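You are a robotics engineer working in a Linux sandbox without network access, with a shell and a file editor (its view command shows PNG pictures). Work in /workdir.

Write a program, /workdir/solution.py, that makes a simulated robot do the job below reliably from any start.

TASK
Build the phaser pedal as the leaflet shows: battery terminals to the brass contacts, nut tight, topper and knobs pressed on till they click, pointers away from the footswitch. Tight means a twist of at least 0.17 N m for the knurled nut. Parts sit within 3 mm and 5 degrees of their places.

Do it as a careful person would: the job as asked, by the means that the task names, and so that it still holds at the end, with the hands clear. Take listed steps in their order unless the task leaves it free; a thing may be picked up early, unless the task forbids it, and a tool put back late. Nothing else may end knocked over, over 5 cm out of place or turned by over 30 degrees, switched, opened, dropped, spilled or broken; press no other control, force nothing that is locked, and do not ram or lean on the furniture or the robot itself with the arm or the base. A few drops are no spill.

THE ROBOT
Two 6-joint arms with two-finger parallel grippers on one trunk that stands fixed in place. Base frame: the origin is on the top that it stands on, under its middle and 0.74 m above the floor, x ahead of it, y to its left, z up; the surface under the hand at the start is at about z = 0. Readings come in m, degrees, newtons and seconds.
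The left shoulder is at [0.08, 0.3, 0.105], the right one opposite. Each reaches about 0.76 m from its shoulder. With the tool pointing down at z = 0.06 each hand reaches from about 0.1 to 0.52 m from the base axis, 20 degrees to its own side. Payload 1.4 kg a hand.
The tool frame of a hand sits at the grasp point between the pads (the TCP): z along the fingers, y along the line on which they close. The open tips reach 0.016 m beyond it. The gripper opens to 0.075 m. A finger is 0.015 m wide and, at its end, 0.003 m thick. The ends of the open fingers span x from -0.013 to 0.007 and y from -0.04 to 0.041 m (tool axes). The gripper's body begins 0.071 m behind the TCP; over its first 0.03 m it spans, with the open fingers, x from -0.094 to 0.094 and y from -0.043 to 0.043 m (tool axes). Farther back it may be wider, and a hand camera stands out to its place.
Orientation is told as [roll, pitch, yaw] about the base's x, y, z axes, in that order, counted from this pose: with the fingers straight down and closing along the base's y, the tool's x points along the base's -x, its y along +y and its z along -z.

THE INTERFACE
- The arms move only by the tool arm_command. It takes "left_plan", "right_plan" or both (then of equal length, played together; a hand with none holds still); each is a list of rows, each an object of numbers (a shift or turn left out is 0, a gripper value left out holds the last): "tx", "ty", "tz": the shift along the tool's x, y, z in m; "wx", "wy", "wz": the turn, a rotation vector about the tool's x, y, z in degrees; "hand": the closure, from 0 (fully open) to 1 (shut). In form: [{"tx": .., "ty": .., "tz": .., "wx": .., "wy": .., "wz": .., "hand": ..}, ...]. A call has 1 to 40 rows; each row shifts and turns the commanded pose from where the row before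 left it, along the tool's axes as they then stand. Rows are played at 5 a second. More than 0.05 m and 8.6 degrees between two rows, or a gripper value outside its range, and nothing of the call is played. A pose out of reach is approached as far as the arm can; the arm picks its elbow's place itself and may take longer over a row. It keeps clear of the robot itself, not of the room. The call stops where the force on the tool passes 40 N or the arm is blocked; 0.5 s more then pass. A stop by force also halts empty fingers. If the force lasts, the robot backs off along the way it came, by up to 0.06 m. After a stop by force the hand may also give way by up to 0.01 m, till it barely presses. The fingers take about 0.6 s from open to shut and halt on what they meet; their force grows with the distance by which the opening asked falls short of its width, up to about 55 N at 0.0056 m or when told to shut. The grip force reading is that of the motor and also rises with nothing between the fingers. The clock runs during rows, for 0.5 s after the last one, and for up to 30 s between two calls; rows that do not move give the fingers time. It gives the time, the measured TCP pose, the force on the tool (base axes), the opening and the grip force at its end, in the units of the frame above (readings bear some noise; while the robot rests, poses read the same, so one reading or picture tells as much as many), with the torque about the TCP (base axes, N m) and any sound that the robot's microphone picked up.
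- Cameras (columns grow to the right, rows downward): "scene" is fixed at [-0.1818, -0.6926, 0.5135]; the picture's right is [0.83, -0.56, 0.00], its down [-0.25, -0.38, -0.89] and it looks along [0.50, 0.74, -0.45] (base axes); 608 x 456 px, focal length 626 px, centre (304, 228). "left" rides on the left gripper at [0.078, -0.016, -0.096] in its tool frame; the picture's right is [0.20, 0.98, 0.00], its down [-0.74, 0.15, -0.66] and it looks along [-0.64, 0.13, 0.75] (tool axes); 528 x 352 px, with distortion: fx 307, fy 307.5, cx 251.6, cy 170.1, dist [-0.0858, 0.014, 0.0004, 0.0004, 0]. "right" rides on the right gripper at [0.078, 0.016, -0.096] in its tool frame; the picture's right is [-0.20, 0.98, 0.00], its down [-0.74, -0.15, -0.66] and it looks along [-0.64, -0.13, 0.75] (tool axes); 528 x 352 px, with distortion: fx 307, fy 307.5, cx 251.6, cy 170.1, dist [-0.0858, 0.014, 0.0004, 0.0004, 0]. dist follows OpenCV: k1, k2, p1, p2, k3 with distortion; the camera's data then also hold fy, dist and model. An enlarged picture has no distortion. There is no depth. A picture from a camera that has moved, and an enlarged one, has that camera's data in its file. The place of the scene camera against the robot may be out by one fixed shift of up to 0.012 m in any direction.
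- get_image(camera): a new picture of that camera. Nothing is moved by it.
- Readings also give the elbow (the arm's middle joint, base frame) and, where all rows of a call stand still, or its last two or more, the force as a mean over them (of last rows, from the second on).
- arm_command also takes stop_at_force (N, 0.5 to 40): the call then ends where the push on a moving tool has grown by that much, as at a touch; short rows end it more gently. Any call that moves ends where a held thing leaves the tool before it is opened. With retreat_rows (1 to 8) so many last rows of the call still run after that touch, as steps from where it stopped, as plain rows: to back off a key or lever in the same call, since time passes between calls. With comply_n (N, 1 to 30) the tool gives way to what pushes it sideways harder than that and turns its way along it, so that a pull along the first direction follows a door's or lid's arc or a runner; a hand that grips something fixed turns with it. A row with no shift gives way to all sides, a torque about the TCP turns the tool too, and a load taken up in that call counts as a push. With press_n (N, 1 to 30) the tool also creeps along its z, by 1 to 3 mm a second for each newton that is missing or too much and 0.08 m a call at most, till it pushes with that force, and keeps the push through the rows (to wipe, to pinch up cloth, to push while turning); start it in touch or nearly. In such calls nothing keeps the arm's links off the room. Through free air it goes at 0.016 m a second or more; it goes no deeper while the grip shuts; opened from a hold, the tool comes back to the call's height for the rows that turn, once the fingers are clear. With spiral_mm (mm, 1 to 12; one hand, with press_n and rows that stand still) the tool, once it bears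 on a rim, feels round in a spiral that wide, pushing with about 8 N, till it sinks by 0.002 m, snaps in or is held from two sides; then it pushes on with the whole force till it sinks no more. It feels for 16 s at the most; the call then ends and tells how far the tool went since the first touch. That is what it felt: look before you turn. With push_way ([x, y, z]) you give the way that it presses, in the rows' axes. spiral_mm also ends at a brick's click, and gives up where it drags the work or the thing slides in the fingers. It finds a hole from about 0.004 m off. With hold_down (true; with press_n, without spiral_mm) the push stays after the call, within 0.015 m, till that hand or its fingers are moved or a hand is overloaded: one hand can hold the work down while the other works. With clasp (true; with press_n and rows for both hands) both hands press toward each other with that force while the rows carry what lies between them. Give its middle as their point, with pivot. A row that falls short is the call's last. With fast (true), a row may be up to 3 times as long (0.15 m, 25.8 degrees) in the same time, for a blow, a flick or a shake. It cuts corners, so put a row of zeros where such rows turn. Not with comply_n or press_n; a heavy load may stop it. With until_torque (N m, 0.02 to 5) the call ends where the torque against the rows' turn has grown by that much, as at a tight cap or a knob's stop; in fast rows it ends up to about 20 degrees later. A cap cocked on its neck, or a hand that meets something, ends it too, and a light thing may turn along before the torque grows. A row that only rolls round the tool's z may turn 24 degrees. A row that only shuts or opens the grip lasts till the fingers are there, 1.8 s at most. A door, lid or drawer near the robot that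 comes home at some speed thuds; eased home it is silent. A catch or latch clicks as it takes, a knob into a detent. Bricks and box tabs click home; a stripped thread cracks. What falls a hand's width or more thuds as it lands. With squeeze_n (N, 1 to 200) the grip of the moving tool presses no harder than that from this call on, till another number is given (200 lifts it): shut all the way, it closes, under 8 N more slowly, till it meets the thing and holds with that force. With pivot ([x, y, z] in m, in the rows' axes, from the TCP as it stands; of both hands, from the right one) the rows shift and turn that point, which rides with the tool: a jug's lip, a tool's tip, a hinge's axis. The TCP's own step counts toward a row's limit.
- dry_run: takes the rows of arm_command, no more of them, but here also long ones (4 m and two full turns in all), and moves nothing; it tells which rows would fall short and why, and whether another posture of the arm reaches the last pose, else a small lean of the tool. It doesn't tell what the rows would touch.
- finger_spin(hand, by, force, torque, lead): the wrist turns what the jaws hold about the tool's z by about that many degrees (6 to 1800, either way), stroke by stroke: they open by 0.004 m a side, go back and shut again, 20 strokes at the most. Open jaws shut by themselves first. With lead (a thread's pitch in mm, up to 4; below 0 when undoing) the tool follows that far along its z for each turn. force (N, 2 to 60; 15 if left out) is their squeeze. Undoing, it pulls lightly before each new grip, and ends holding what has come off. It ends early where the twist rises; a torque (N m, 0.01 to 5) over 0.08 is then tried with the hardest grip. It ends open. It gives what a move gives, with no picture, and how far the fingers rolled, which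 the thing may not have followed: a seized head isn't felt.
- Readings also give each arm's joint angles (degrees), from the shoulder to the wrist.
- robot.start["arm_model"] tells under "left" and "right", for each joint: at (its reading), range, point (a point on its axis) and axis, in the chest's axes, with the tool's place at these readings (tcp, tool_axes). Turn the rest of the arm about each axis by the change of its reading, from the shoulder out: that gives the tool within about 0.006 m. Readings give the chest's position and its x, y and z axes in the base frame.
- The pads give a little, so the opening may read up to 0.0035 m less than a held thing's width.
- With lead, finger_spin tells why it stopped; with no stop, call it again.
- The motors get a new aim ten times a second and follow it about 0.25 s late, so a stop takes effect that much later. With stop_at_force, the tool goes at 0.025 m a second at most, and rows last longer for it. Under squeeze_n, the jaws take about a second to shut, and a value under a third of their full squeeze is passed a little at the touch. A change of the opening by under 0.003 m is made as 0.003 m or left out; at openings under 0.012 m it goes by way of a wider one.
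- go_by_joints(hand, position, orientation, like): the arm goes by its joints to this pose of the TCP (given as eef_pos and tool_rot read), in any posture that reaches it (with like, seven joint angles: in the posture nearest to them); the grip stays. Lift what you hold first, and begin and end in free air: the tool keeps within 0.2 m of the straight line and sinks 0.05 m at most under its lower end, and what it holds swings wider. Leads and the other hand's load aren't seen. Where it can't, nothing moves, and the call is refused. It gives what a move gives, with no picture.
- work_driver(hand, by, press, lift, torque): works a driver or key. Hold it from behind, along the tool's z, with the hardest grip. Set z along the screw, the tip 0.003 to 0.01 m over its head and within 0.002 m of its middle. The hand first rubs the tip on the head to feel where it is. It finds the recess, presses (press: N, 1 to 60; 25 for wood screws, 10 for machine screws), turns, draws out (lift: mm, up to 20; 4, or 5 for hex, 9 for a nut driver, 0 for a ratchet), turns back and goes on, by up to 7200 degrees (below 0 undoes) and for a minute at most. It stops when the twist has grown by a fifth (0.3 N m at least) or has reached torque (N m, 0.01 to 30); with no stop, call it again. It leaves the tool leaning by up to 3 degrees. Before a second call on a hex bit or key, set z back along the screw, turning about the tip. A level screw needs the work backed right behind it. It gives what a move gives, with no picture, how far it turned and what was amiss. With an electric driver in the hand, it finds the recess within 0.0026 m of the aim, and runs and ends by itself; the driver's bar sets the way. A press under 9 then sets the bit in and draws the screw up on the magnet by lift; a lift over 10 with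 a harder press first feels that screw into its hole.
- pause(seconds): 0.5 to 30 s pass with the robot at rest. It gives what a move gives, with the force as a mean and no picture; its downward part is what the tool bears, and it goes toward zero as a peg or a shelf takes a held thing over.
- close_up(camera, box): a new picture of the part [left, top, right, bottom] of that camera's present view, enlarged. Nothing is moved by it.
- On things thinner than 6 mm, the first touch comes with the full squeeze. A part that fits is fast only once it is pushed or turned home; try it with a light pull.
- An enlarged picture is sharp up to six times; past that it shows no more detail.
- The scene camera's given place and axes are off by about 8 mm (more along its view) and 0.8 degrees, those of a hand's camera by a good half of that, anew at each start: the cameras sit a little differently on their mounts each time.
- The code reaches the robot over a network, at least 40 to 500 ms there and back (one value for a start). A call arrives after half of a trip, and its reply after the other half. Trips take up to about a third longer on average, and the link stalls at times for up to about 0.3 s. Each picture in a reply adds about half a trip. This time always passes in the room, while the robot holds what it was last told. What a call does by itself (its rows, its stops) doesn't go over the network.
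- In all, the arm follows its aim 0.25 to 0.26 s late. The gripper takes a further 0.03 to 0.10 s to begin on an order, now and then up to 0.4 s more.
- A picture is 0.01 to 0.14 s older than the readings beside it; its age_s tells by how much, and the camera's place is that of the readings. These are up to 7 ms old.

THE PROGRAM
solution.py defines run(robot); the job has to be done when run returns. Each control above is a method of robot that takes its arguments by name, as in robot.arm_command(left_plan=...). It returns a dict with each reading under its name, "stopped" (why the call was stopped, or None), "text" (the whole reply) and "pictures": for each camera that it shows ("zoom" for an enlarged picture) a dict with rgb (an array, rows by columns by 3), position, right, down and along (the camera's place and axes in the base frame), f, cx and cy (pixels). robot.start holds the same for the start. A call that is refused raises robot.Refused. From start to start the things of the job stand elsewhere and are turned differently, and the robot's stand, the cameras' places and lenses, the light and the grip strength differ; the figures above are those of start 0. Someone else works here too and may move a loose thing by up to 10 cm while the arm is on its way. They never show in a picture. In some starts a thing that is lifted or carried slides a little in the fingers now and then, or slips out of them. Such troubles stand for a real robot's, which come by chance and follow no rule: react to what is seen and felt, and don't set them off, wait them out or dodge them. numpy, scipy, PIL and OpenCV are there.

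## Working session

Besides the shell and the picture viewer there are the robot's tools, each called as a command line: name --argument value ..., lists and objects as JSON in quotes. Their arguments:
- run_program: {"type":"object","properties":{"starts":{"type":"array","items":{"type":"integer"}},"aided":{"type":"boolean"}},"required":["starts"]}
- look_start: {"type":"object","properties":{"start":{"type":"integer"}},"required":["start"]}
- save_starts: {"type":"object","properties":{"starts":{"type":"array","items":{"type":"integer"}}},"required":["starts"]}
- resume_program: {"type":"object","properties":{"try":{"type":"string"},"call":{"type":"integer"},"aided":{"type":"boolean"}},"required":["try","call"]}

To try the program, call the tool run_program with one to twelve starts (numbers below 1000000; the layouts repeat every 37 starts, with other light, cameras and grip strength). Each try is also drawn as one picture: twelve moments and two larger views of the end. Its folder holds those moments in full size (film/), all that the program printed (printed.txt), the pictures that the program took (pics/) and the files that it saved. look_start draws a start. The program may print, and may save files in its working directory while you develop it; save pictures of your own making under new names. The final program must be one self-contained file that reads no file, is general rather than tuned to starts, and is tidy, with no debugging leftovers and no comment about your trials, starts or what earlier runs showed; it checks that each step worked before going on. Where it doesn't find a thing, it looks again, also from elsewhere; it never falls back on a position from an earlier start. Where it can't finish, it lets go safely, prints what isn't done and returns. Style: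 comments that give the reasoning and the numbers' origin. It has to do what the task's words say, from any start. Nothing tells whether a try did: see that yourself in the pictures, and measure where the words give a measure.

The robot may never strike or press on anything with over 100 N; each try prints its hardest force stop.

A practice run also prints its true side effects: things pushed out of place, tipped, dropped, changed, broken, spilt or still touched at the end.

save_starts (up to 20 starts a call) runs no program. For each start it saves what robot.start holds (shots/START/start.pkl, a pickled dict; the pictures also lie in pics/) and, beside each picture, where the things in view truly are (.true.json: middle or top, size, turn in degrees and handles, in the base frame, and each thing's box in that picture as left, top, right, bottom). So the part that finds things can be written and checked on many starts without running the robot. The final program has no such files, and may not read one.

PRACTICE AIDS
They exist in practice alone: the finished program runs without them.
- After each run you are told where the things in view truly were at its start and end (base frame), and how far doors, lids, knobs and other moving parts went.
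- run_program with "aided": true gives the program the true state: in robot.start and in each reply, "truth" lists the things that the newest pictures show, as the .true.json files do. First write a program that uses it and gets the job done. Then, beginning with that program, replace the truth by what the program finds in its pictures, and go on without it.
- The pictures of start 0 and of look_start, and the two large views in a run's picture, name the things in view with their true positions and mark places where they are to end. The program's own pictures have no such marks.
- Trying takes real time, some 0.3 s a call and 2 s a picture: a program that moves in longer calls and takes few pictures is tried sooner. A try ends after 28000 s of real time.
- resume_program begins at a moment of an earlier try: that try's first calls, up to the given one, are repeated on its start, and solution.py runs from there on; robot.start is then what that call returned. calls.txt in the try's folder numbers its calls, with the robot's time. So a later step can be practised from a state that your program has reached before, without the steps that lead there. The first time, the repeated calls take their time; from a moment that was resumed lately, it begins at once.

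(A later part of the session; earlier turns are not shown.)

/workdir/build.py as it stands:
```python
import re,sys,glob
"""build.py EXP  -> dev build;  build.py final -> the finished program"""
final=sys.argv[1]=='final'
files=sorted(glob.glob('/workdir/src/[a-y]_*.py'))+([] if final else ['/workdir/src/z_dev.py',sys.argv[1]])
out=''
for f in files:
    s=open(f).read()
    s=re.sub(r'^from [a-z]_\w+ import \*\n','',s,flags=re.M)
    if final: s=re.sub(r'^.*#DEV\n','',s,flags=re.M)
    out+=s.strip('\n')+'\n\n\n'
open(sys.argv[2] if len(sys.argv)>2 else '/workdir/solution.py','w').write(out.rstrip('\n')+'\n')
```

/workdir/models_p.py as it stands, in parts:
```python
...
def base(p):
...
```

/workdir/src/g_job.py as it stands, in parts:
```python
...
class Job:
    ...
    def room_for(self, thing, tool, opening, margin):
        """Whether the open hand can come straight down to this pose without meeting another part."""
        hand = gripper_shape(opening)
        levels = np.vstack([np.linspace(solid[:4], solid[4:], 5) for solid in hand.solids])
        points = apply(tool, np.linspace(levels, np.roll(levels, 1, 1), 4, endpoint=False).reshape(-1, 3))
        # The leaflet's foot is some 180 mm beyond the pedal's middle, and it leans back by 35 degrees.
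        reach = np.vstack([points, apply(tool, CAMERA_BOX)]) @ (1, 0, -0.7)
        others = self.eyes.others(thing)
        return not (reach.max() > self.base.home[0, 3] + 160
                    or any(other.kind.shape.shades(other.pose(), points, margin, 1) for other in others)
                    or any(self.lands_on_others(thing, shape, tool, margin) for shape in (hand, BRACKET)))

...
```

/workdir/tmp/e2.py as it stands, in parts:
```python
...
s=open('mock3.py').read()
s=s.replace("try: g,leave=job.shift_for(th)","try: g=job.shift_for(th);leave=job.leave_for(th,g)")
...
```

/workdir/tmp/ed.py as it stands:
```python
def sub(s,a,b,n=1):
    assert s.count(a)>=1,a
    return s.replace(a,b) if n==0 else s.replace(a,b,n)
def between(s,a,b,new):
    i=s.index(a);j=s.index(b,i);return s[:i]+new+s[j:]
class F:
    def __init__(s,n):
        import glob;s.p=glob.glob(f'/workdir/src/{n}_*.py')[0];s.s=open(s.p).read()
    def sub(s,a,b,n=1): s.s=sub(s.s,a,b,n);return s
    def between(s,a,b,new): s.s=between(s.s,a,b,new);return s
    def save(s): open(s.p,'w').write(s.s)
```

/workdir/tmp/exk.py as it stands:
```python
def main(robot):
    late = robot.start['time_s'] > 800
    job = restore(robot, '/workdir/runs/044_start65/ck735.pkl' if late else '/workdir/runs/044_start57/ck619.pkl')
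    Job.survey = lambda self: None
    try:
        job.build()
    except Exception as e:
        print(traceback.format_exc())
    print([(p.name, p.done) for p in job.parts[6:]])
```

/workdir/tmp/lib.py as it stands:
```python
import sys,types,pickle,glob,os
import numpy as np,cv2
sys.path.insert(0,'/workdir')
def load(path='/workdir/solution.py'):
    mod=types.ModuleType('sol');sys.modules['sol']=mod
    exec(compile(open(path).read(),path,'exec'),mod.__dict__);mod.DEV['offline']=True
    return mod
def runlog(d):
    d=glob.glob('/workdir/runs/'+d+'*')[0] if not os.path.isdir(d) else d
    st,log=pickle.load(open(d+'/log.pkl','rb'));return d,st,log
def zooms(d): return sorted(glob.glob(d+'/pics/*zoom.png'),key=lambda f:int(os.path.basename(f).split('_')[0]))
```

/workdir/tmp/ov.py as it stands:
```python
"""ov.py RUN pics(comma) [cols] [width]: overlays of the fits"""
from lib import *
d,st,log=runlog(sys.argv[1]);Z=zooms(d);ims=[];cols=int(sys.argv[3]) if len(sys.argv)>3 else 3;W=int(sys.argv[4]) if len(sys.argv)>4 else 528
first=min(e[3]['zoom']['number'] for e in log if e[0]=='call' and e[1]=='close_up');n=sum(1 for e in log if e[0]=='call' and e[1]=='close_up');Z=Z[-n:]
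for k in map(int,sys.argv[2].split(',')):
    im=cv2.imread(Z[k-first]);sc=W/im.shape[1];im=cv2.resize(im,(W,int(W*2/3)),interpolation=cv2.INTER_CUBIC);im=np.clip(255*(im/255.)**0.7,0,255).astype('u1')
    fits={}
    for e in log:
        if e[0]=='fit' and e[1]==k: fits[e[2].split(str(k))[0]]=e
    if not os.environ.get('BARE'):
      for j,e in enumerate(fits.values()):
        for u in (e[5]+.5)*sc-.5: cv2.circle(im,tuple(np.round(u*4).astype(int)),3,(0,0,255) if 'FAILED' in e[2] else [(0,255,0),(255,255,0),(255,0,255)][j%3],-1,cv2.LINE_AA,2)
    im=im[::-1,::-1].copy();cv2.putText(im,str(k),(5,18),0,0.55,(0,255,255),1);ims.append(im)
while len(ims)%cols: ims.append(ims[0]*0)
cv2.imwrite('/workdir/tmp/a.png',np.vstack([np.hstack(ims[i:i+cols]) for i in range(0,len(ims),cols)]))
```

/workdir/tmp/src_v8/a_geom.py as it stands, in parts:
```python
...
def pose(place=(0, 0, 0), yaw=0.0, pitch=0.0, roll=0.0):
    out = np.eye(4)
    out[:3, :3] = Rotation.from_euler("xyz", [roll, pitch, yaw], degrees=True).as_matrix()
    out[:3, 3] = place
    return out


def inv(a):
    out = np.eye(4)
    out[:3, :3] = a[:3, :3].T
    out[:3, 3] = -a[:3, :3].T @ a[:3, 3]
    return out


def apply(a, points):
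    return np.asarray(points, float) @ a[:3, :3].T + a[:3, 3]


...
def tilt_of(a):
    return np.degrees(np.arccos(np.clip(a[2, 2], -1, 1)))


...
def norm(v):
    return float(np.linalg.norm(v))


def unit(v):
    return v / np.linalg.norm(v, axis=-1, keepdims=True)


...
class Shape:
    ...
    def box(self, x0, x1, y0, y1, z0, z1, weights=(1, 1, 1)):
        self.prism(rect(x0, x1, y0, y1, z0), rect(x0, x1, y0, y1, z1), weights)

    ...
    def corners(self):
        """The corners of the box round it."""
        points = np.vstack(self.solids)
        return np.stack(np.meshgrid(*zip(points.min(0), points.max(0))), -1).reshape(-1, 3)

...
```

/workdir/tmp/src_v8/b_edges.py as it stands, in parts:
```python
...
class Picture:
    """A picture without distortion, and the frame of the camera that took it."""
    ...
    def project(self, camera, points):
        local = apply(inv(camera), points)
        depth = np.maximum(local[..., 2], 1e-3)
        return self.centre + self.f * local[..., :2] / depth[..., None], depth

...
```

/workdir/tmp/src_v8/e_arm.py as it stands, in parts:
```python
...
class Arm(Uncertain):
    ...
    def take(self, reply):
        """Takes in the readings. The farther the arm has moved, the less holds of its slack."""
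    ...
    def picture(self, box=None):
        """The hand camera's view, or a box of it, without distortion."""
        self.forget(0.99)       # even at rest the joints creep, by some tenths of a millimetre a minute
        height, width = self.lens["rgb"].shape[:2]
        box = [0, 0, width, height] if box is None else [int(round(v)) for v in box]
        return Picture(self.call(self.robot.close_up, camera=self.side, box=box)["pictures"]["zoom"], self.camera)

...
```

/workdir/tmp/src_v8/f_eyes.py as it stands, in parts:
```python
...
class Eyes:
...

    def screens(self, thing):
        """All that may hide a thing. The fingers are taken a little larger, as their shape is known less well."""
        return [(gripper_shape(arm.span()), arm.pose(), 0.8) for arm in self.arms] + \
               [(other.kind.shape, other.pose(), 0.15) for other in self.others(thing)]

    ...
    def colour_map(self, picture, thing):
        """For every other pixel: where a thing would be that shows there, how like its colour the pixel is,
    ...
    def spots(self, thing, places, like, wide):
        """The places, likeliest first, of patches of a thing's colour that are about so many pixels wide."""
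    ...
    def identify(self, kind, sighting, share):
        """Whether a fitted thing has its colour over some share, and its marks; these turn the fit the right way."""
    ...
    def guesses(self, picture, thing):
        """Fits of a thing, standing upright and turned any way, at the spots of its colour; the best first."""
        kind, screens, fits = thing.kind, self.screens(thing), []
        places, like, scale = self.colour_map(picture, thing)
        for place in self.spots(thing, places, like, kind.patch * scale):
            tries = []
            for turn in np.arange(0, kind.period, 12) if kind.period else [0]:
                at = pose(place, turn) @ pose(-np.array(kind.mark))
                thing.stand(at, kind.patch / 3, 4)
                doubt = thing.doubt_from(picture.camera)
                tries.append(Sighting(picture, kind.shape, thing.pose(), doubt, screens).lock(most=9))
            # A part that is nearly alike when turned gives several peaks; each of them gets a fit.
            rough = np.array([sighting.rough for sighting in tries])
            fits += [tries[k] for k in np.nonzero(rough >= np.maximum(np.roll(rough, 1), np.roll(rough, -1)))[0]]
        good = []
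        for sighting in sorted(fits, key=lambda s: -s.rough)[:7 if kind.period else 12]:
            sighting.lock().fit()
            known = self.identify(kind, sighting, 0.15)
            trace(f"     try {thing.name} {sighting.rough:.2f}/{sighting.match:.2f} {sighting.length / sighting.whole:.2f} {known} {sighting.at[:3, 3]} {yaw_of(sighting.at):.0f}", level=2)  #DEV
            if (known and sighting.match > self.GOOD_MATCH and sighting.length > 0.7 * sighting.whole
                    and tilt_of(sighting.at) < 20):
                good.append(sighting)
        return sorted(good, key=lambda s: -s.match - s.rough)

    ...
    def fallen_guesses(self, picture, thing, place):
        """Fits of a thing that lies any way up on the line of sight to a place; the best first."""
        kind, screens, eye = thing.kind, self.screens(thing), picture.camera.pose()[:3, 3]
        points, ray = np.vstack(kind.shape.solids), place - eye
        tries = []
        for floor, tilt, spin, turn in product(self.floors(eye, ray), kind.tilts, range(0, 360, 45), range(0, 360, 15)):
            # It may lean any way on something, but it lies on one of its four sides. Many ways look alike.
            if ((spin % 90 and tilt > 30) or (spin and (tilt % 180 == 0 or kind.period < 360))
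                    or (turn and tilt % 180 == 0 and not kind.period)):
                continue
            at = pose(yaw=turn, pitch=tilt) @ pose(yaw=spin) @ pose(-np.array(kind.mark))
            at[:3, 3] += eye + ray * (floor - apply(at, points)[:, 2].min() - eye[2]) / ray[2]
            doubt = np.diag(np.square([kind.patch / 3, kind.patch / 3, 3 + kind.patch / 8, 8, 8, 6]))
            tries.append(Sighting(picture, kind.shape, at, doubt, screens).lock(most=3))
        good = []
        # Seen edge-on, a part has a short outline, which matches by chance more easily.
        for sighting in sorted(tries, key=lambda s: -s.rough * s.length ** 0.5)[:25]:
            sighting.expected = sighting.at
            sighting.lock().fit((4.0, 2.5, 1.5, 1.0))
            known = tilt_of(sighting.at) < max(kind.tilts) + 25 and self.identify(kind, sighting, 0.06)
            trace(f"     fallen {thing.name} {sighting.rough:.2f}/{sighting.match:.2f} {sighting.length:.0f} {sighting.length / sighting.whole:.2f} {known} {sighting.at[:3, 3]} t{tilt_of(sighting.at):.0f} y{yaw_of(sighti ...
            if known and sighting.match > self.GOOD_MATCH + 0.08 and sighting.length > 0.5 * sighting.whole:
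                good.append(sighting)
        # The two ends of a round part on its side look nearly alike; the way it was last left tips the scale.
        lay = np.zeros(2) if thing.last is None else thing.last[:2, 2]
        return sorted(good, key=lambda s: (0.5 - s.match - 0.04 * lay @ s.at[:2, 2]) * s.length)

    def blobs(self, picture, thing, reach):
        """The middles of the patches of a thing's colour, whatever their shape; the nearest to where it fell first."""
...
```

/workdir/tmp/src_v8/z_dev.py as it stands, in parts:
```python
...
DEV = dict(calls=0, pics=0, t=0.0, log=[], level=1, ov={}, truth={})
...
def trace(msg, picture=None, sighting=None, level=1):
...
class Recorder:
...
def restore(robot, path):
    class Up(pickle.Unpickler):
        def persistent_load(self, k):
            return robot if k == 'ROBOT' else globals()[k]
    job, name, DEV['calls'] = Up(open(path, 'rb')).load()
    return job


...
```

```bash
cd /workdir/tmp && python3 ov.py 048_start65 3,4,5,6,7,8,9,10,11,12,13,14,15,16,17,18,19,31,35,39 5 330; cat fal.py | head -40
```

```text
"""fal.py RUN CK THING pics LEVEL: the fallen search on recorded pictures"""
from lib import *
import time
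S=load();d,st,log=runlog(sys.argv[1]);Z=zooms(d);S.DEV['level']=int(sys.argv[5])
class R: start=st
job=S.restore(S.Recorder(type('R',(),dict(start=st,Refused=KeyError))),f'{d}/ck{sys.argv[2]}.pkl')
th=[t for t in job.parts if sys.argv[3] in t.name][0];want=list(map(int,sys.argv[4].split(',')));ims=[]
n=0
for e in log:
    if e[0]!='call': continue
    n+=1
    if n<=int(sys.argv[2]): continue
    if e[1]=='arm_command':
        for a in job.arms:
            if a.side+'_plan' in e[2]: a.take(e[3])
    if e[1]=='close_up' and e[3]['zoom']['number'] in want:
        k=e[3]['zoom']['number'];arm=job.arms[e[2]['camera']=='right']
        p=S.Picture(dict(e[3]['zoom'],rgb=cv2.imread(Z[k-1])[...,::-1]),arm.camera);t=time.time()
        sp=job.eyes.blobs(p,th,np.ptp(th.kind.shape.corners(),axis=0).max()/2);print(k,'f',round(p.f),'spots',[s[:2].round() for s in sp])
        im=p.rgb[...,::-1].copy()
        if sp:
            g=job.eyes.fallen_guesses(p,th,sp[0])
            for b in g[:1]:
                print('  ',f'{b.rough:.2f}/{b.match:.2f}',b.at[:3,3],f't{S.tilt_of(b.at):.0f} y{S.yaw_of(b.at):.0f}',f'{time.time()-t:.1f}s')
                for u in b.outline(3).pixels: cv2.circle(im,tuple(np.round(u).astype(int)),1,(0,255,0),-1)
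        ims.append(cv2.resize(im,(480,320))[::-1,::-1])
while len(ims)%3: ims.append(ims[0]*0)
cv2.imwrite('a.png',np.vstack([np.hstack(ims[i:i+3]) for i in range(0,len(ims),3)]))
```

View /workdir/tmp/a.png

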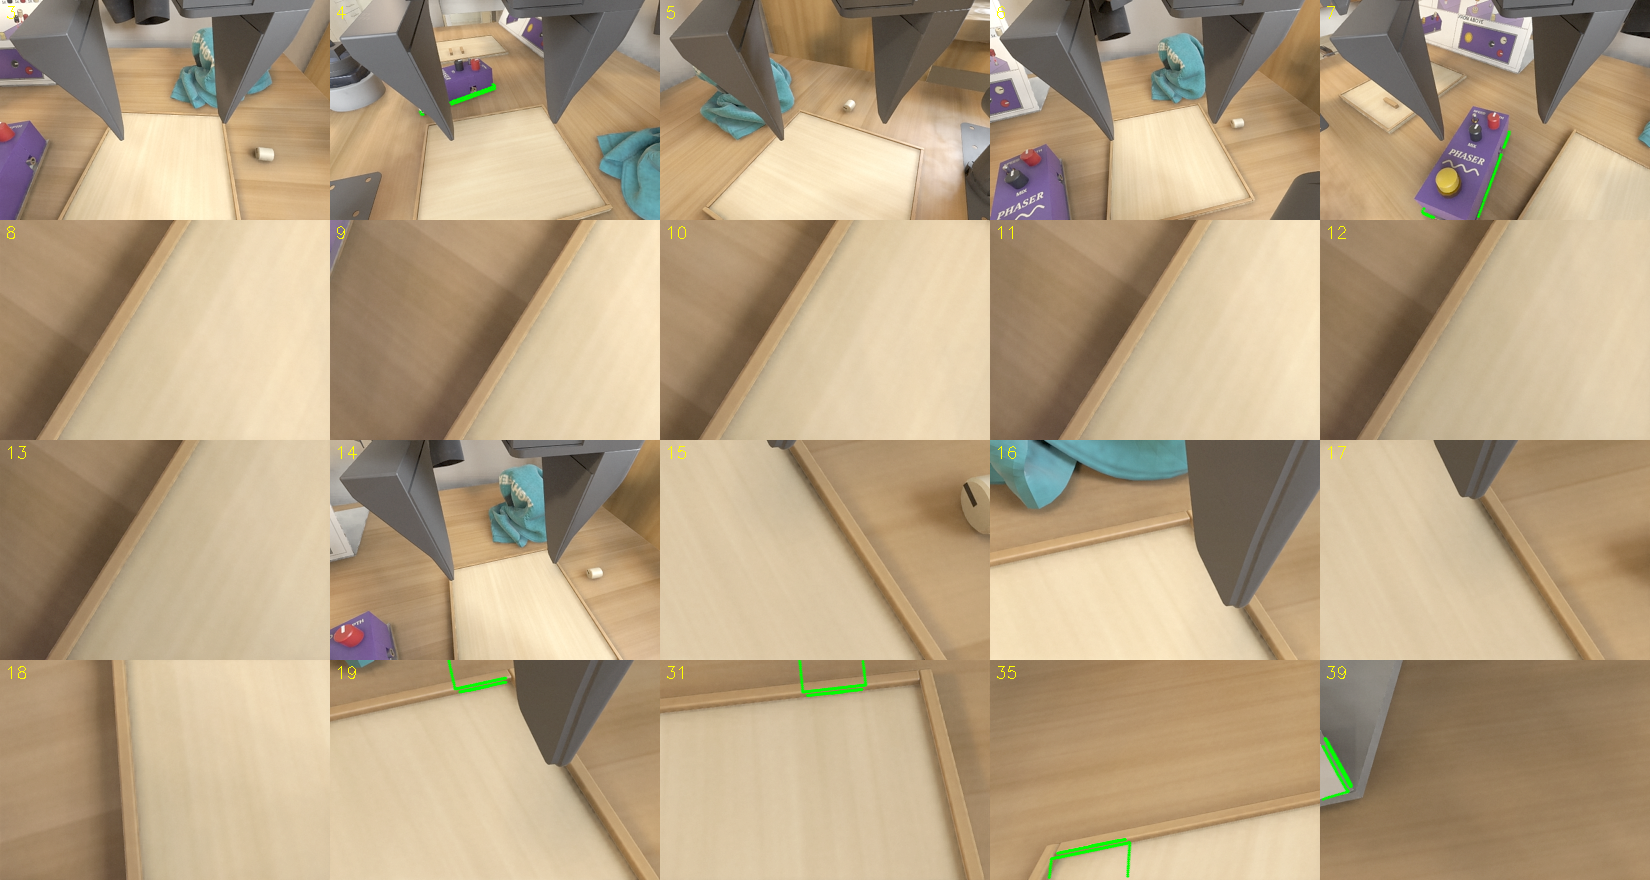

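```bash
cd /workdir/tmp && cat > fal2.py <<'E'
from lib import *
S=load();d,st,log=runlog('048_start65');Z=zooms(d);S.DEV['level']=1
d0,st0,log0=runlog('044_start65')
job=S.restore(S.Recorder(type('R',(),dict(start=st0,Refused=KeyError))),f'{d0}/ck735.pkl')
th=job.parts[9];calls=[e for e in log if e[0]=='call' and e[1]=='close_up'];Z=Z[-len(calls):]
ims=[]
for e in log:
    if e[0]!='call': continue
    if e[1]=='arm_command':
        for a in job.arms:
            if a.side+'_plan' in e[2]: a.take(e[3])
    if e[1]=='close_up' and e[3]['zoom']['number'] in (3,5,6,14):
        k=e[3]['zoom']['number'];arm=job.arms[e[2]['camera']=='right']
        p=S.Picture(dict(e[3]['zoom'],rgb=cv2.imread(Z[k-1])[...,::-1]),arm.camera)
        places,like,scale=job.eyes.colour_map(p,th)
        wide=14*scale
        score=cv2.GaussianBlur(like,(0,0),wide/4)-0.7*cv2.GaussianBlur(like,(0,0),wide)
        u=p.project(arm.camera.pose(),np.array([[268,-357,10.]]))[0][0];a,b=(u/2).round().astype(int)
        win=p.log[2*b-10:2*b+11,2*a-10:2*a+11].reshape(-1,3);v=np.c_[win[:,0]-win[:,1],win[:,2]-win[:,1],win[:,1]]
        top=v[np.argsort(-v[:,1])[:80]]
        print(k,'wide',round(wide,1),'score at knob',score[b-6:b+7,a-6:a+7].max().round(2),'like',like[b-6:b+7,a-6:a+7].max().round(2),'max',score.max().round(2),'colour',np.median(top,0))
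        print('   ',[s[:2].round() for s in job.eyes.blobs(p,th,8.5)[:8]])
        ims.append(np.vstack([cv2.resize(p.rgb[...,::-1],like.shape[::-1]),np.dstack([np.clip(like*255,0,255).astype('u1')]*3)])[::-1,::-1])
cv2.imwrite('a.png',cv2.resize(np.hstack(ims),None,fx=1.4,fy=1.4))
E
python3 fal2.py
```

```text
3 wide 9.3 score at knob 0.31 like 0.98 max 0.43 colour [ 0.08 -0.16  5.32]
    [array([ 283., -187.]), array([ 326., -169.]), array([ 285., -298.]), array([ 192., -154.]), array([ 301., -179.]), array([ 280., -152.]), array([ 330., -256.]), array([ 330., -291.])]
5 wide 9.5 score at knob 0.41 like 0.99 max 0.51 colour [ 0.08 -0.15  5.4 ]
    [array([ 337., -222.]), array([ 103., -377.]), array([ 214., -303.]), array([ 125., -374.]), array([ 336., -263.]), array([  94., -376.]), array([ 176., -212.]), array([ 139., -374.])]
6 wide 7.8 score at knob 0.33 like 0.97 max 0.45 colour [ 0.05 -0.12  5.52]
    [array([ 258., -293.]), array([ 323., -293.]), array([ 277., -292.]), array([ 326., -151.]), array([ 324., -240.]), array([ 179., -147.]), array([ 297., -292.]), array([ 211., -146.])]
14 wide 8.4 score at knob 0.29 like 0.99 max 0.47 colour [ 0.06 -0.15  5.52]
    [array([ 274., -290.]), array([ 333., -283.]), array([ 290., -291.]), array([ 226., -145.]), array([ 311., -279.]), array([ 238., -145.]), array([ 332., -231.]), array([ 302., -145.])]
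```

View /workdir/tmp/a.png

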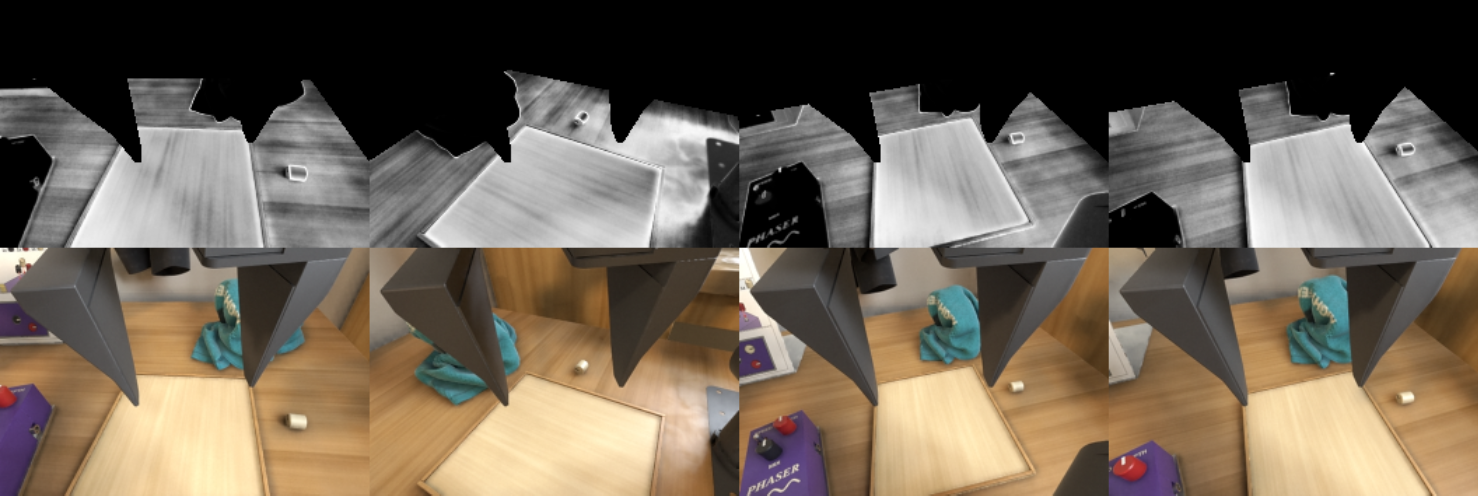

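```bash
cd /workdir/tmp && cat > fal3.py <<'E'
from lib import *
import subprocess
S=load();S.DEV['level']=0
runs=subprocess.run("grep -l 'found fallen \\(.* knob\\|topper\\|nut\\|.* jack\\)' /workdir/runs/*/trace.txt",shell=True,capture_output=True,text=True).stdout.split()
cases=[]
class U(pickle.Unpickler):
    pass
for r in runs:
    d=os.path.dirname(r)
    if '048' in d or 'start67' in d: continue
    try: d,st,log=runlog(d)
    except Exception as e: continue
    if 'arm_model' not in st: st=runlog('044_start57')[1]
    calls=[e for e in log if e[0]=='call' and e[1]=='close_up'];Z=zooms(d)[-len(calls):]
    first=calls[0][3]['zoom']['number'];wide=None;last={}
    for e in log:
        if e[0]=='call' and e[1]=='arm_command': last=e[3]
        if e[0]=='call' and e[1]=='close_up' and e[2]['box']==[0,0,528,352]: wide=(e,last)
        if e[0]=='fit' and 'found fallen' in e[2] and any(w in e[2] for w in ('knob','topper','nut','jack')):
            name=e[2].split('fallen ')[1].split(' at ')[0].rsplit(' ',2)[0]
            z=wide[0][3]['zoom']
            loc=S.inv(e[3])@e[4]
            if e[4][2,3]>45 or not wide[1]: continue
            cases.append((os.path.basename(d),name,st,wide[0][2]['camera'],wide[1],dict(z,rgb=cv2.imread(Z[z['number']-first])[...,::-1]),loc))
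d,st,log=runlog('048_start65');st=runlog('044_start65')[1];calls=[e for e in log if e[0]=='call' and e[1]=='close_up'];Z=zooms(d)[-len(calls):]
for e in log:
    if e[0]=='call' and e[1]=='arm_command': last=e[3]
    if e[0]=='call' and e[1]=='close_up' and e[3]['zoom']['number'] in (3,5,6,14):
        k=e[3]['zoom']['number'];px={3:(265,154),5:(189,106),6:(248,124),14:(265,134)}[k]
        u=np.array([528-px[0]*1.6,352-px[1]*1.6]);z=e[3]['zoom']
        cases.append(('048','cream knob',st,'right',last,dict(z,rgb=cv2.imread(Z[k-1])[...,::-1]),u))
pickle.dump(cases,open('fal3.pkl','wb'));print(len(cases))
E
python3 fal3.py; cat > fal4.py <<'E'
from lib import *
S=load();S.DEV['level']=0
cases=pickle.load(open('fal3.pkl','rb'));out={}
for run,name,st,side,last,z,loc in cases:
    job=S.Job(type('R',(),dict(start=st,Refused=KeyError)))
    for a in job.arms: a.take(last)
    arm=job.arms[side=='right'];th=[t for t in job.parts if t.name==name][0]
    p=S.Picture(z,arm.camera)
    u=loc if loc.shape==(2,) else p.project(np.eye(4),S.apply(loc,th.kind.shape.corners().mean(0))[None])[0][0]
    places,like,scale=job.eyes.colour_map(p,th);wide=min(th.kind.patch,20)*scale
    busy=cv2.cornerMinEigenVal(np.ascontiguousarray(p.log[::2,::2,1]),int(1.3*wide)|1)
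    ranks=[]
    for c in (0,1e-4,3e-4,1e-3,3e-3):
        w=like*(busy/(busy+c+1e-12))
        r=99
        for k,pl in enumerate(job.eyes.spots(th,places,w.astype(np.float32),wide)):
            if np.linalg.norm(p.project(arm.camera.pose(),pl[None])[0][0]-u)<2*wide*0.9: r=k;break
        ranks.append(r)
    a,b=(u/2).astype(int)
    out.setdefault(name,[]).append(ranks+[round(float(busy[b,a])*1e3,1)])
for n,v in out.items(): print(n,v)
E
python3 fal4.py
```

```text
145Traceback (most recent call last):
  File "/workdir/tmp/fal4.py", line 5, in <module>
    job=S.Job(type('R',(),dict(start=st,Refused=KeyError)))
  File "/workdir/solution.py", line 1377, in __init__
    left, right = self.arms = [Arm(robot, belief, side) for side in ("left", "right")]
                               ~~~^^^^^^^^^^^^^^^^^^^^^
  File "/workdir/solution.py", line 676, in __init__
    self.lens = start["pictures"][side]
                ~~~~~~~~~~~~~~~~~^^^^^^
KeyError: 'left'
```

```bash
cd /workdir/tmp && sed -i "s/^    job=S.Job(type/    if side not in st.get('pictures',{}) or 'left' not in st['pictures']: st=ST\n    job=S.Job(type/; s/^cases=pickle/ST=runlog('044_start57')[1]\ncases=pickle/" fal4.py && python3 fal4.py > fal4.txt; python3 - <<'E'
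import ast,numpy as np
for l in open('/workdir/tmp/fal4.txt'):
    n,v=l.split(' [',1);v=np.array(ast.literal_eval('['+v))
    print(n,len(v),'first:',(v[:,:5]==0).sum(0),'top3:',(v[:,:5]<3).sum(0),'missed:',(v[:,:5]==99).sum(0),'busy',np.quantile(v[:,5],[0,.1,.5]))
    if 'cream' in n: print(v[-6:].tolist())
E
```

```text
first jack 51 first: [37 37 37 38 19] top3: [47 48 49 49 50] missed: [2 2 2 0 0] busy [ 5.7  8.9 20.8]
second jack 8 first: [8 8 8 8 8] top3: [8 8 8 8 8] missed: [0 0 0 0 0] busy [21.2  23.93 41.85]
nut 9 first: [9 9 9 9 9] top3: [9 9 9 9 9] missed: [0 0 0 0 0] busy [29.7  30.58 38.1 ]
topper 31 first: [31 31 31 31 31] top3: [31 31 31 31 31] missed: [0 0 0 0 0] busy [ 6.7  8.4 14.4]
red knob 16 first: [16 16 16 16 16] top3: [16 16 16 16 16] missed: [0 0 0 0 0] busy [ 8.8 22.8 55.1]
black knob 9 first: [3 3 3 3 3] top3: [4 4 4 3 4] missed: [0 1 0 0 0] busy [0.8  0.96 2.5 ]
cream knob 21 first: [ 4  6  7  8 11] top3: [ 7  9 11 14 18] missed: [9 1 0 0 0] busy [ 5.7 12.8 27.5]
[[7.0, 4.0, 2.0, 1.0, 0.0, 27.5], [99.0, 7.0, 5.0, 3.0, 0.0, 30.4], [99.0, 7.0, 5.0, 3.0, 1.0, 37.8], [99.0, 9.0, 8.0, 3.0, 3.0, 23.1], [99.0, 4.0, 3.0, 3.0, 1.0, 40.5], [99.0, 9.0, 4.0, 1.0, 0.0, 26.1]]
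```

```bash
cd /workdir && python3 - <<'E'
import json,glob,numpy as np
for s in range(20):
    T={}
    for f in glob.glob(f'shots/{s}/pics/*.true.json'):
        d=json.load(open(f))
        for t in d if isinstance(d,list) else d['things']:
            T[(t['name'],tuple(t.get('centre',())))]=t
    g=lambda w:[t for k,t in T.items() if w in k[0]]
    b=g('pedal base')[0]['centre'][0]*1000
    L=g('leaflet')[0];a=np.radians(L['yaw']);R=np.array([[np.cos(a),-np.sin(a)],[np.sin(a),np.cos(a)]])
    c=np.array([R@(np.array(L['size'][:2])/2*k)+L['centre'][:2] for k in ((1,1),(1,-1),(-1,1),(-1,-1))])*1000
    far=max(t['centre'][0] for t in g('knob')+g('battery'))*1000
    sh=min(np.array(t['corners'])[:,0].min() for t in g('shirt'))*1000 if g('shirt') else 0
    print(s,'base',b,'far part +%.0f'%(far-b),'leaflet foot +%.0f (far+%.0f)'%(c[:,0].min()-b,c[:,0].min()-far),'ymin %.0f'%c[:,1].min(),'shirt far+%.0f'%(sh-far))
E
```

```text
0 base 244.0 far part +56 leaflet foot +176 (far+120) ymin 33 shirt far+62
1 base 302.0 far part +56 leaflet foot +193 (far+137) ymin 81 shirt far+54
2 base 268.0 far part +90 leaflet foot +221 (far+131) ymin 40 shirt far+54
3 base 255.0 far part +104 leaflet foot +233 (far+129) ymin 100 shirt far+53
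4 base 298.0 far part +56 leaflet foot +182 (far+126) ymin 80 shirt far+58
5 base 258.0 far part +96 leaflet foot +217 (far+121) ymin 80 shirt far+58
6 base 247.0 far part +110 leaflet foot +219 (far+109) ymin 43 shirt far+55
7 base 285.0 far part +68 leaflet foot +208 (far+140) ymin 47 shirt far+59
8 base 301.0 far part +66 leaflet foot +195 (far+129) ymin 93 shirt far+45
9 base 233.0 far part +135 leaflet foot +218 (far+83) ymin 41 shirt far+44
10 base 296.0 far part +63 leaflet foot +177 (far+114) ymin 41 shirt far+53
11 base 285.0 far part +65 leaflet foot +184 (far+119) ymin 92 shirt far+62
12 base 220.0 far part +88 leaflet foot +192 (far+104) ymin 41 shirt far+54
13 base 228.0 far part +82 leaflet foot +202 (far+120) ymin 88 shirt far+52
14 base 245.0 far part +63 leaflet foot +154 (far+91) ymin 83 shirt far+54
15 base 244.0 far part +109 leaflet foot +231 (far+122) ymin 89 shirt far+59
16 base 302.0 far part +56 leaflet foot +174 (far+118) ymin 80 shirt far+54
17 base 281.0 far part +85 leaflet foot +208 (far+123) ymin 30 shirt far+46
18 base 241.0 far part +67 leaflet foot +175 (far+108) ymin 83 shirt far+54
19 base 277.0 far part +81 leaflet foot +203 (far+122) ymin 79 shirt far+54
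```

```bash
cd /workdir/tmp && python3 - <<'E'
from ed import *
F('f').sub('''        places, like, scale = self.colour_map(picture, thing)
        blobs = []
        for place in self.spots(thing, places, like, min(thing.kind.patch, 20) * scale):
''','''        places, like, scale = self.colour_map(picture, thing)
        blobs, wide = [], min(thing.kind.patch, 20) * scale
        like[places[..., 0] > self.far_end()] = 0
        if not thing.kind.period:
            # Table and trays have nearly the cream knob's colour, but no edges that run every way (0.01 to 0.04 here).
            busy = cv2.cornerMinEigenVal(picture.log[::2, ::2, 1].copy(), int(1.3 * wide) | 1)
            like *= busy / (busy + 0.005)
        for place in self.spots(thing, places, like, wide):
''').sub('''    def screens(self, thing):''','''    def far_end(self):
        """How far ahead the table is free. The leaflet stands about 180 mm beyond the base and 100 beyond the parts."""
        return max([thing.home[0, 3] + (55 if thing.on else 160) for thing in self.things if thing.home is not None],
                   default=480)

    def screens(self, thing):''').sub('''            known = tilt_of(sighting.at) < max(kind.tilts) + 25 and self.identify(kind, sighting, 0.06)
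''','''            # A fit that has wandered off the line of sight has caught on something else, such as a tray's rim.
            astray = norm(np.cross(apply(sighting.at, kind.mark) - eye, unit(ray))) > kind.patch
            known = not astray and tilt_of(sighting.at) < max(kind.tilts) + 25 and self.identify(kind, sighting, 0.06)
''').save()
F('g').sub('''        # The leaflet's foot is some 180 mm beyond the pedal's middle, and it leans back by 35 degrees.
''','''        # The leaflet leans back by 35 degrees.
''').sub('''reach.max() > self.base.home[0, 3] + 160''','''reach.max() > self.eyes.far_end()''').save()
E
cd /workdir; python3 build.py tmp/exk.py; cd tmp; cat > fal5.py <<'E'
"""how far accepted fallen fits lay from the line of sight of their enlargement"""
from lib import *
import subprocess
S=load()
runs=subprocess.run("grep -l 'found fallen' /workdir/runs/0[34]*/trace.txt",shell=True,capture_output=True,text=True).stdout.split()
out={}
K={'jack':S.JACK,'battery':S.BATTERY,'board':S.BOARD,'shell':S.SHELL,'nut':S.NUT,'topper':S.TOPPER,'knob':S.RED_KNOB}
for r in runs:
    try: d,st,log=runlog(os.path.dirname(r))
    except Exception: continue
    for e in log:
        if e[0]=='call' and e[1]=='close_up': z=e[3]['zoom'];box=e[2]['box']
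        if e[0]=='fit' and 'found fallen' in e[2]:
            n=[k for k in K if k in e[2]][0]
            if box[0]==0 or box[1]==0 or box[2]==528 or box[3]==352: continue
            m=S.apply(S.inv(e[3])@e[4],K[n].mark);ray=S.unit(np.array([(264-z['cx'])/z['f'],(176-z['cy'])/z['f'],1]))
            out.setdefault(n,[]).append((round(float(np.linalg.norm(np.cross(m,ray)))),os.path.basename(d)[:3]+os.path.basename(d)[9:]))
for n,v in out.items(): print(n,K[n].patch,len(v),np.quantile([a for a,_ in v],[.5,.9]),sorted(v)[-7:])
E
python3 fal5.py
```

```text
jack 16 55 [3. 5.] [(5, '040194'), (5, '040194'), (6, '03576'), (6, '03576'), (6, '036122'), (6, '040196'), (6, '040196')]
battery 26 192 [2. 6.] [(7, '03491'), (7, '03579'), (8, '03578'), (8, '03578'), (9, '03578'), (12, '03474'), (14, '04461')]
board 46 59 [ 9. 13.] [(13, '036114'), (13, '040195'), (14, '03681'), (15, '036130'), (15, '03689'), (17, '03491'), (19, '03346')]
nut 22 9 [2.  4.4] [(2, '03586'), (2, '036122'), (2, '040204'), (3, '036127'), (3, '040197'), (4, '03580'), (6, '040194')]
topper 18 27 [5. 7.] [(6, '040197'), (7, '036122'), (7, '036122'), (7, '036122'), (7, '040194'), (7, '040197'), (8, '040197')]
knob 14 45 [ 8.  17.2] [(14, '040194'), (16, '040194'), (18, '036127'), (19, '04865'), (21, '04367'), (21, '04865'), (27, '04367')]
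shell 80 4 [14.5 26.2] [(13, '04362'), (14, '039193'), (15, '04363'), (31, '04358')]
```

```bash
cd /workdir/tmp && python3 - <<'E'
from ed import *
F('f').sub('''norm(np.cross(apply(sighting.at, kind.mark) - eye, unit(ray))) > kind.patch''','''norm(np.cross(apply(sighting.at, kind.shape.corners()).mean(0) - eye, unit(ray))) > kind.patch''').save()
E
cd /workdir; python3 build.py tmp/exk.py
```

```text
(no output)
```

resume_program --try "044_start65" --call 735

```text
start 65: the program ran to its end; ended at 1764 s after 528 calls; force stops 0; side effects: none; picture: runs/049_start65/film.png
truly, at the start (base frame, m): pedal base middle [0.194, -0.048, 0.034], turned -71.0 degrees; pedal jack middle [0.18, 0.232, 0.016], turned -85.0 degrees; pedal jack middle [0.234, 0.236, 0.016], turned -85.0 degrees; block battery middle [0.301, 0.201, 0.015], turned -85.0 degrees; phaser circuit board middle [0.205, 0.163, 0.032], turned -85.0 degrees; pedal shell middle [0.245, -0.184, 0.027], turned -91.0 degrees; footswitch topper middle [0.214, -0.285, 0.013], turned -1.0 degrees; pointer knob middle [0.244, -0.242, 0.015], turned -91.0 degrees; pointer knob middle [0.274, -0.286, 0.015], turned -91.0 degrees; pointer knob middle [0.304, -0.242, 0.015], turned -91.0 degrees; teal band t-shirt middle [0.463, -0.321, 0.032], its own corners (two of the hem, then the upper outer ends) [[0.384, -0.325, 0.001], [0.456, -0.317, 0.001], [0.512, -0.419, 0.001], [0.408, -0.244, 0.001]], the middle of its top edge [0.547, -0.343, 0.005], 21% lying open; pedal leaflet middle [0.509, 0.251, 0.133], turned -85.0 degrees; pedal hardware board middle [0.245, -0.224, 0.005], turned -91.0 degrees; pedal electronics board middle [0.243, 0.196, 0.008], turned -85.0 degrees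; kitchen scale tare button middle [0.144, 0.645, 0.159], slid to -0.0 (shut 0.0, open 0.002); kitchen scale middle [0.23, 0.7, 0.149], turned -90.0 degrees
truly, at the end (base frame, m): pedal base middle [0.194, -0.048, 0.034], turned -71.0 degrees; pedal jack middle [0.226, -0.056, 0.017], turned -71.0 degrees; pedal jack middle [0.214, -0.021, 0.017], turned 109.0 degrees; phaser circuit board middle [0.223, -0.037, 0.044], turned -72.0 degrees; pedal shell middle [0.194, -0.048, 0.028], turned -71.0 degrees; knurled nut middle [0.147, -0.063, 0.053], turned -8.0 degrees; footswitch topper middle [0.147, -0.063, 0.066], turned 19.0 degrees; pointer knob middle [0.268, -0.357, 0.008], turned 175.0 degrees; pointer knob middle [0.241, -0.046, 0.059], turned -71.0 degrees; pointer knob middle [0.211, -0.041, 0.059], turned -72.0 degrees; pedal hardware board middle [0.244, -0.223, 0.005], turned -90.0 degrees; pedal electronics board middle [0.243, 0.196, 0.008], turned -85.0 degrees; teal band t-shirt middle [0.463, -0.321, 0.032], its own corners (two of the hem, then the upper outer ends) [[0.384, -0.325, 0.001], [0.456, -0.317, 0.001], [0.512, -0.419, 0.001], [0.408, -0.244, 0.001]], the middle of its top edge [0.547, -0.343, 0.005], 21% lying open; pedal leaflet middle [0.509, 0.251, 0.133], turned -85.0 degrees; kitchen scale middle [0.23, 0.7, 0.149], turned -90.0 degrees; toaster browning dial middle [0.372, 0.7, 0.178], turned to 100.0 degrees (shut 0.0, open 250.0)
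truly, parts that move: kitchen scale tare button slides from 0 (shut) to 2 (open) mm: -0 at the start, -0 to -0 on the way, -0 at the end; heated propagator lamp switch turns from 0 (shut) to 48 (open) degrees: -0 at the start, -0 to -0 on the way, -0 at the end; toaster browning dial turns from 0 (shut) to 250 (open) degrees: 100 at the start, 100 to 100 on the way, 100 at the end
Trying again: no hand can take the cream knob as it lies.
Trying again: no hand can take the cream knob as it lies.
Trying again: no hand can take the cream knob as it lies.
Trying again: no hand can take the cream knob as it lies.
Trying again: no hand can take the cream knob as it lies.
Trying again: no hand can take the cream knob as it lies.
Trying again: no hand can take the cream knob as it lies.
Trying again: no hand can take the cream knob as it lies.
Trying again: no hand can take the cream knob as it lies.
Trying again: no hand can take the cream knob as it lies.
Trying again: no hand can take the cream knob as it lies.
Trying again: no hand can take the cream knob as it lies.
Trying again: no hand can take the cream knob as it lies.
Trying again: no hand can take the cream knob as it lies.
Trying again: no hand can take the cream knob as it lies.
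Trying again: no hand can take the cream knob as it lies.
Trying again: no hand can take the cream knob as it lies.
Trying again: no hand can take the cream knob as it lies.
Trying again: no hand can take the cream knob as it lies.
Trying again: no hand can take the cream knob as it lies.
[('topper', True), ('black knob', True), ('red knob', True), ('cream knob', False)]
real 1350.0126903057098 cpu 295.147685866
```

```bash
cd /workdir; grep -v "fingers\|see base\|CHECK" runs/049_start65/trace.txt | cut -c1-200 | head -30; grep "found" runs/049_start65/trace.txt | cut -c1-120 | head -8
```

```text
738   0.0    dry every row is in reach
740 893.9    dry every row is in reach
742 897.9    dry every row is in reach
743 897.9    dry every row is in reach
744 897.9    dry every row is in reach
745 897.9    dry every row is in reach
748 901.1    dry every row is in reach
751 905.7    dry every row is in reach
754 912.7    dry every row is in reach
757 917.0    dry every row is in reach
763 920.9    found fallen cream knob r11 0.55/0.77 at [237.54 -52.65  13.89] t99 y-70.9
764 920.9    dry every row is in reach
765 920.9    dry every row is in reach
767 935.1    dry every row is in reach
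769 938.8    dry every row is in reach
770 942.7   TROUBLE no hand can take the cream knob as it lies
771 942.7    dry every row is in reach
773 946.5    dry every row is in reach
775 948.2    dry every row is in reach
776 948.2    dry every row is in reach
777 948.2    dry every row is in reach
778 948.2    dry every row is in reach
787 953.0    dry every row is in reach
790 973.5    found fallen cream knob r20 0.53/0.74 at [242.52 -57.39  25.3 ] t118 y-66.6
791 973.5    dry every row is in reach
792 973.5    dry every row is in reach
794 980.9    dry every row is in reach
796 986.4    dry every row is in reach
797 990.5   TROUBLE no hand can take the cream knob as it lies
798 990.5    dry every row is in reach
763 920.9    found fallen cream knob r11 0.55/0.77 at [237.54 -52.65  13.89] t99 y-70.9
790 973.5    found fallen cream knob r20 0.53/0.74 at [242.52 -57.39  25.3 ] t118 y-66.6
817 1020.8    found fallen cream knob r29 0.59/0.75 at [274.26 -37.45   8.34] t120 y-73.8
846 1066.1    found fallen cream knob r40 0.38/0.77 at [236.75 -49.48   9.67] t119 y-61.8
864 1097.9    found fallen cream knob r42 0.49/0.73 at [239.65 -54.74  24.19] t102 y-71.0
914 1177.9    found fallen cream knob r70 0.47/0.50 at [248.24 -51.4   58.52] t75 y38.5
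941 1232.5    found fallen cream knob r79 0.45/0.75 at [243.21 -57.82  27.89] t119 y-72.7
968 1278.5    found fallen cream knob r88 0.55/0.74 at [237.87 -55.94  19.36] t120 y-72.6
```

```bash
cd /workdir/tmp && python3 ov.py 049_start65 7,8,9,10,11,20,29,40,42 3 480
```

```text
(no output)
```

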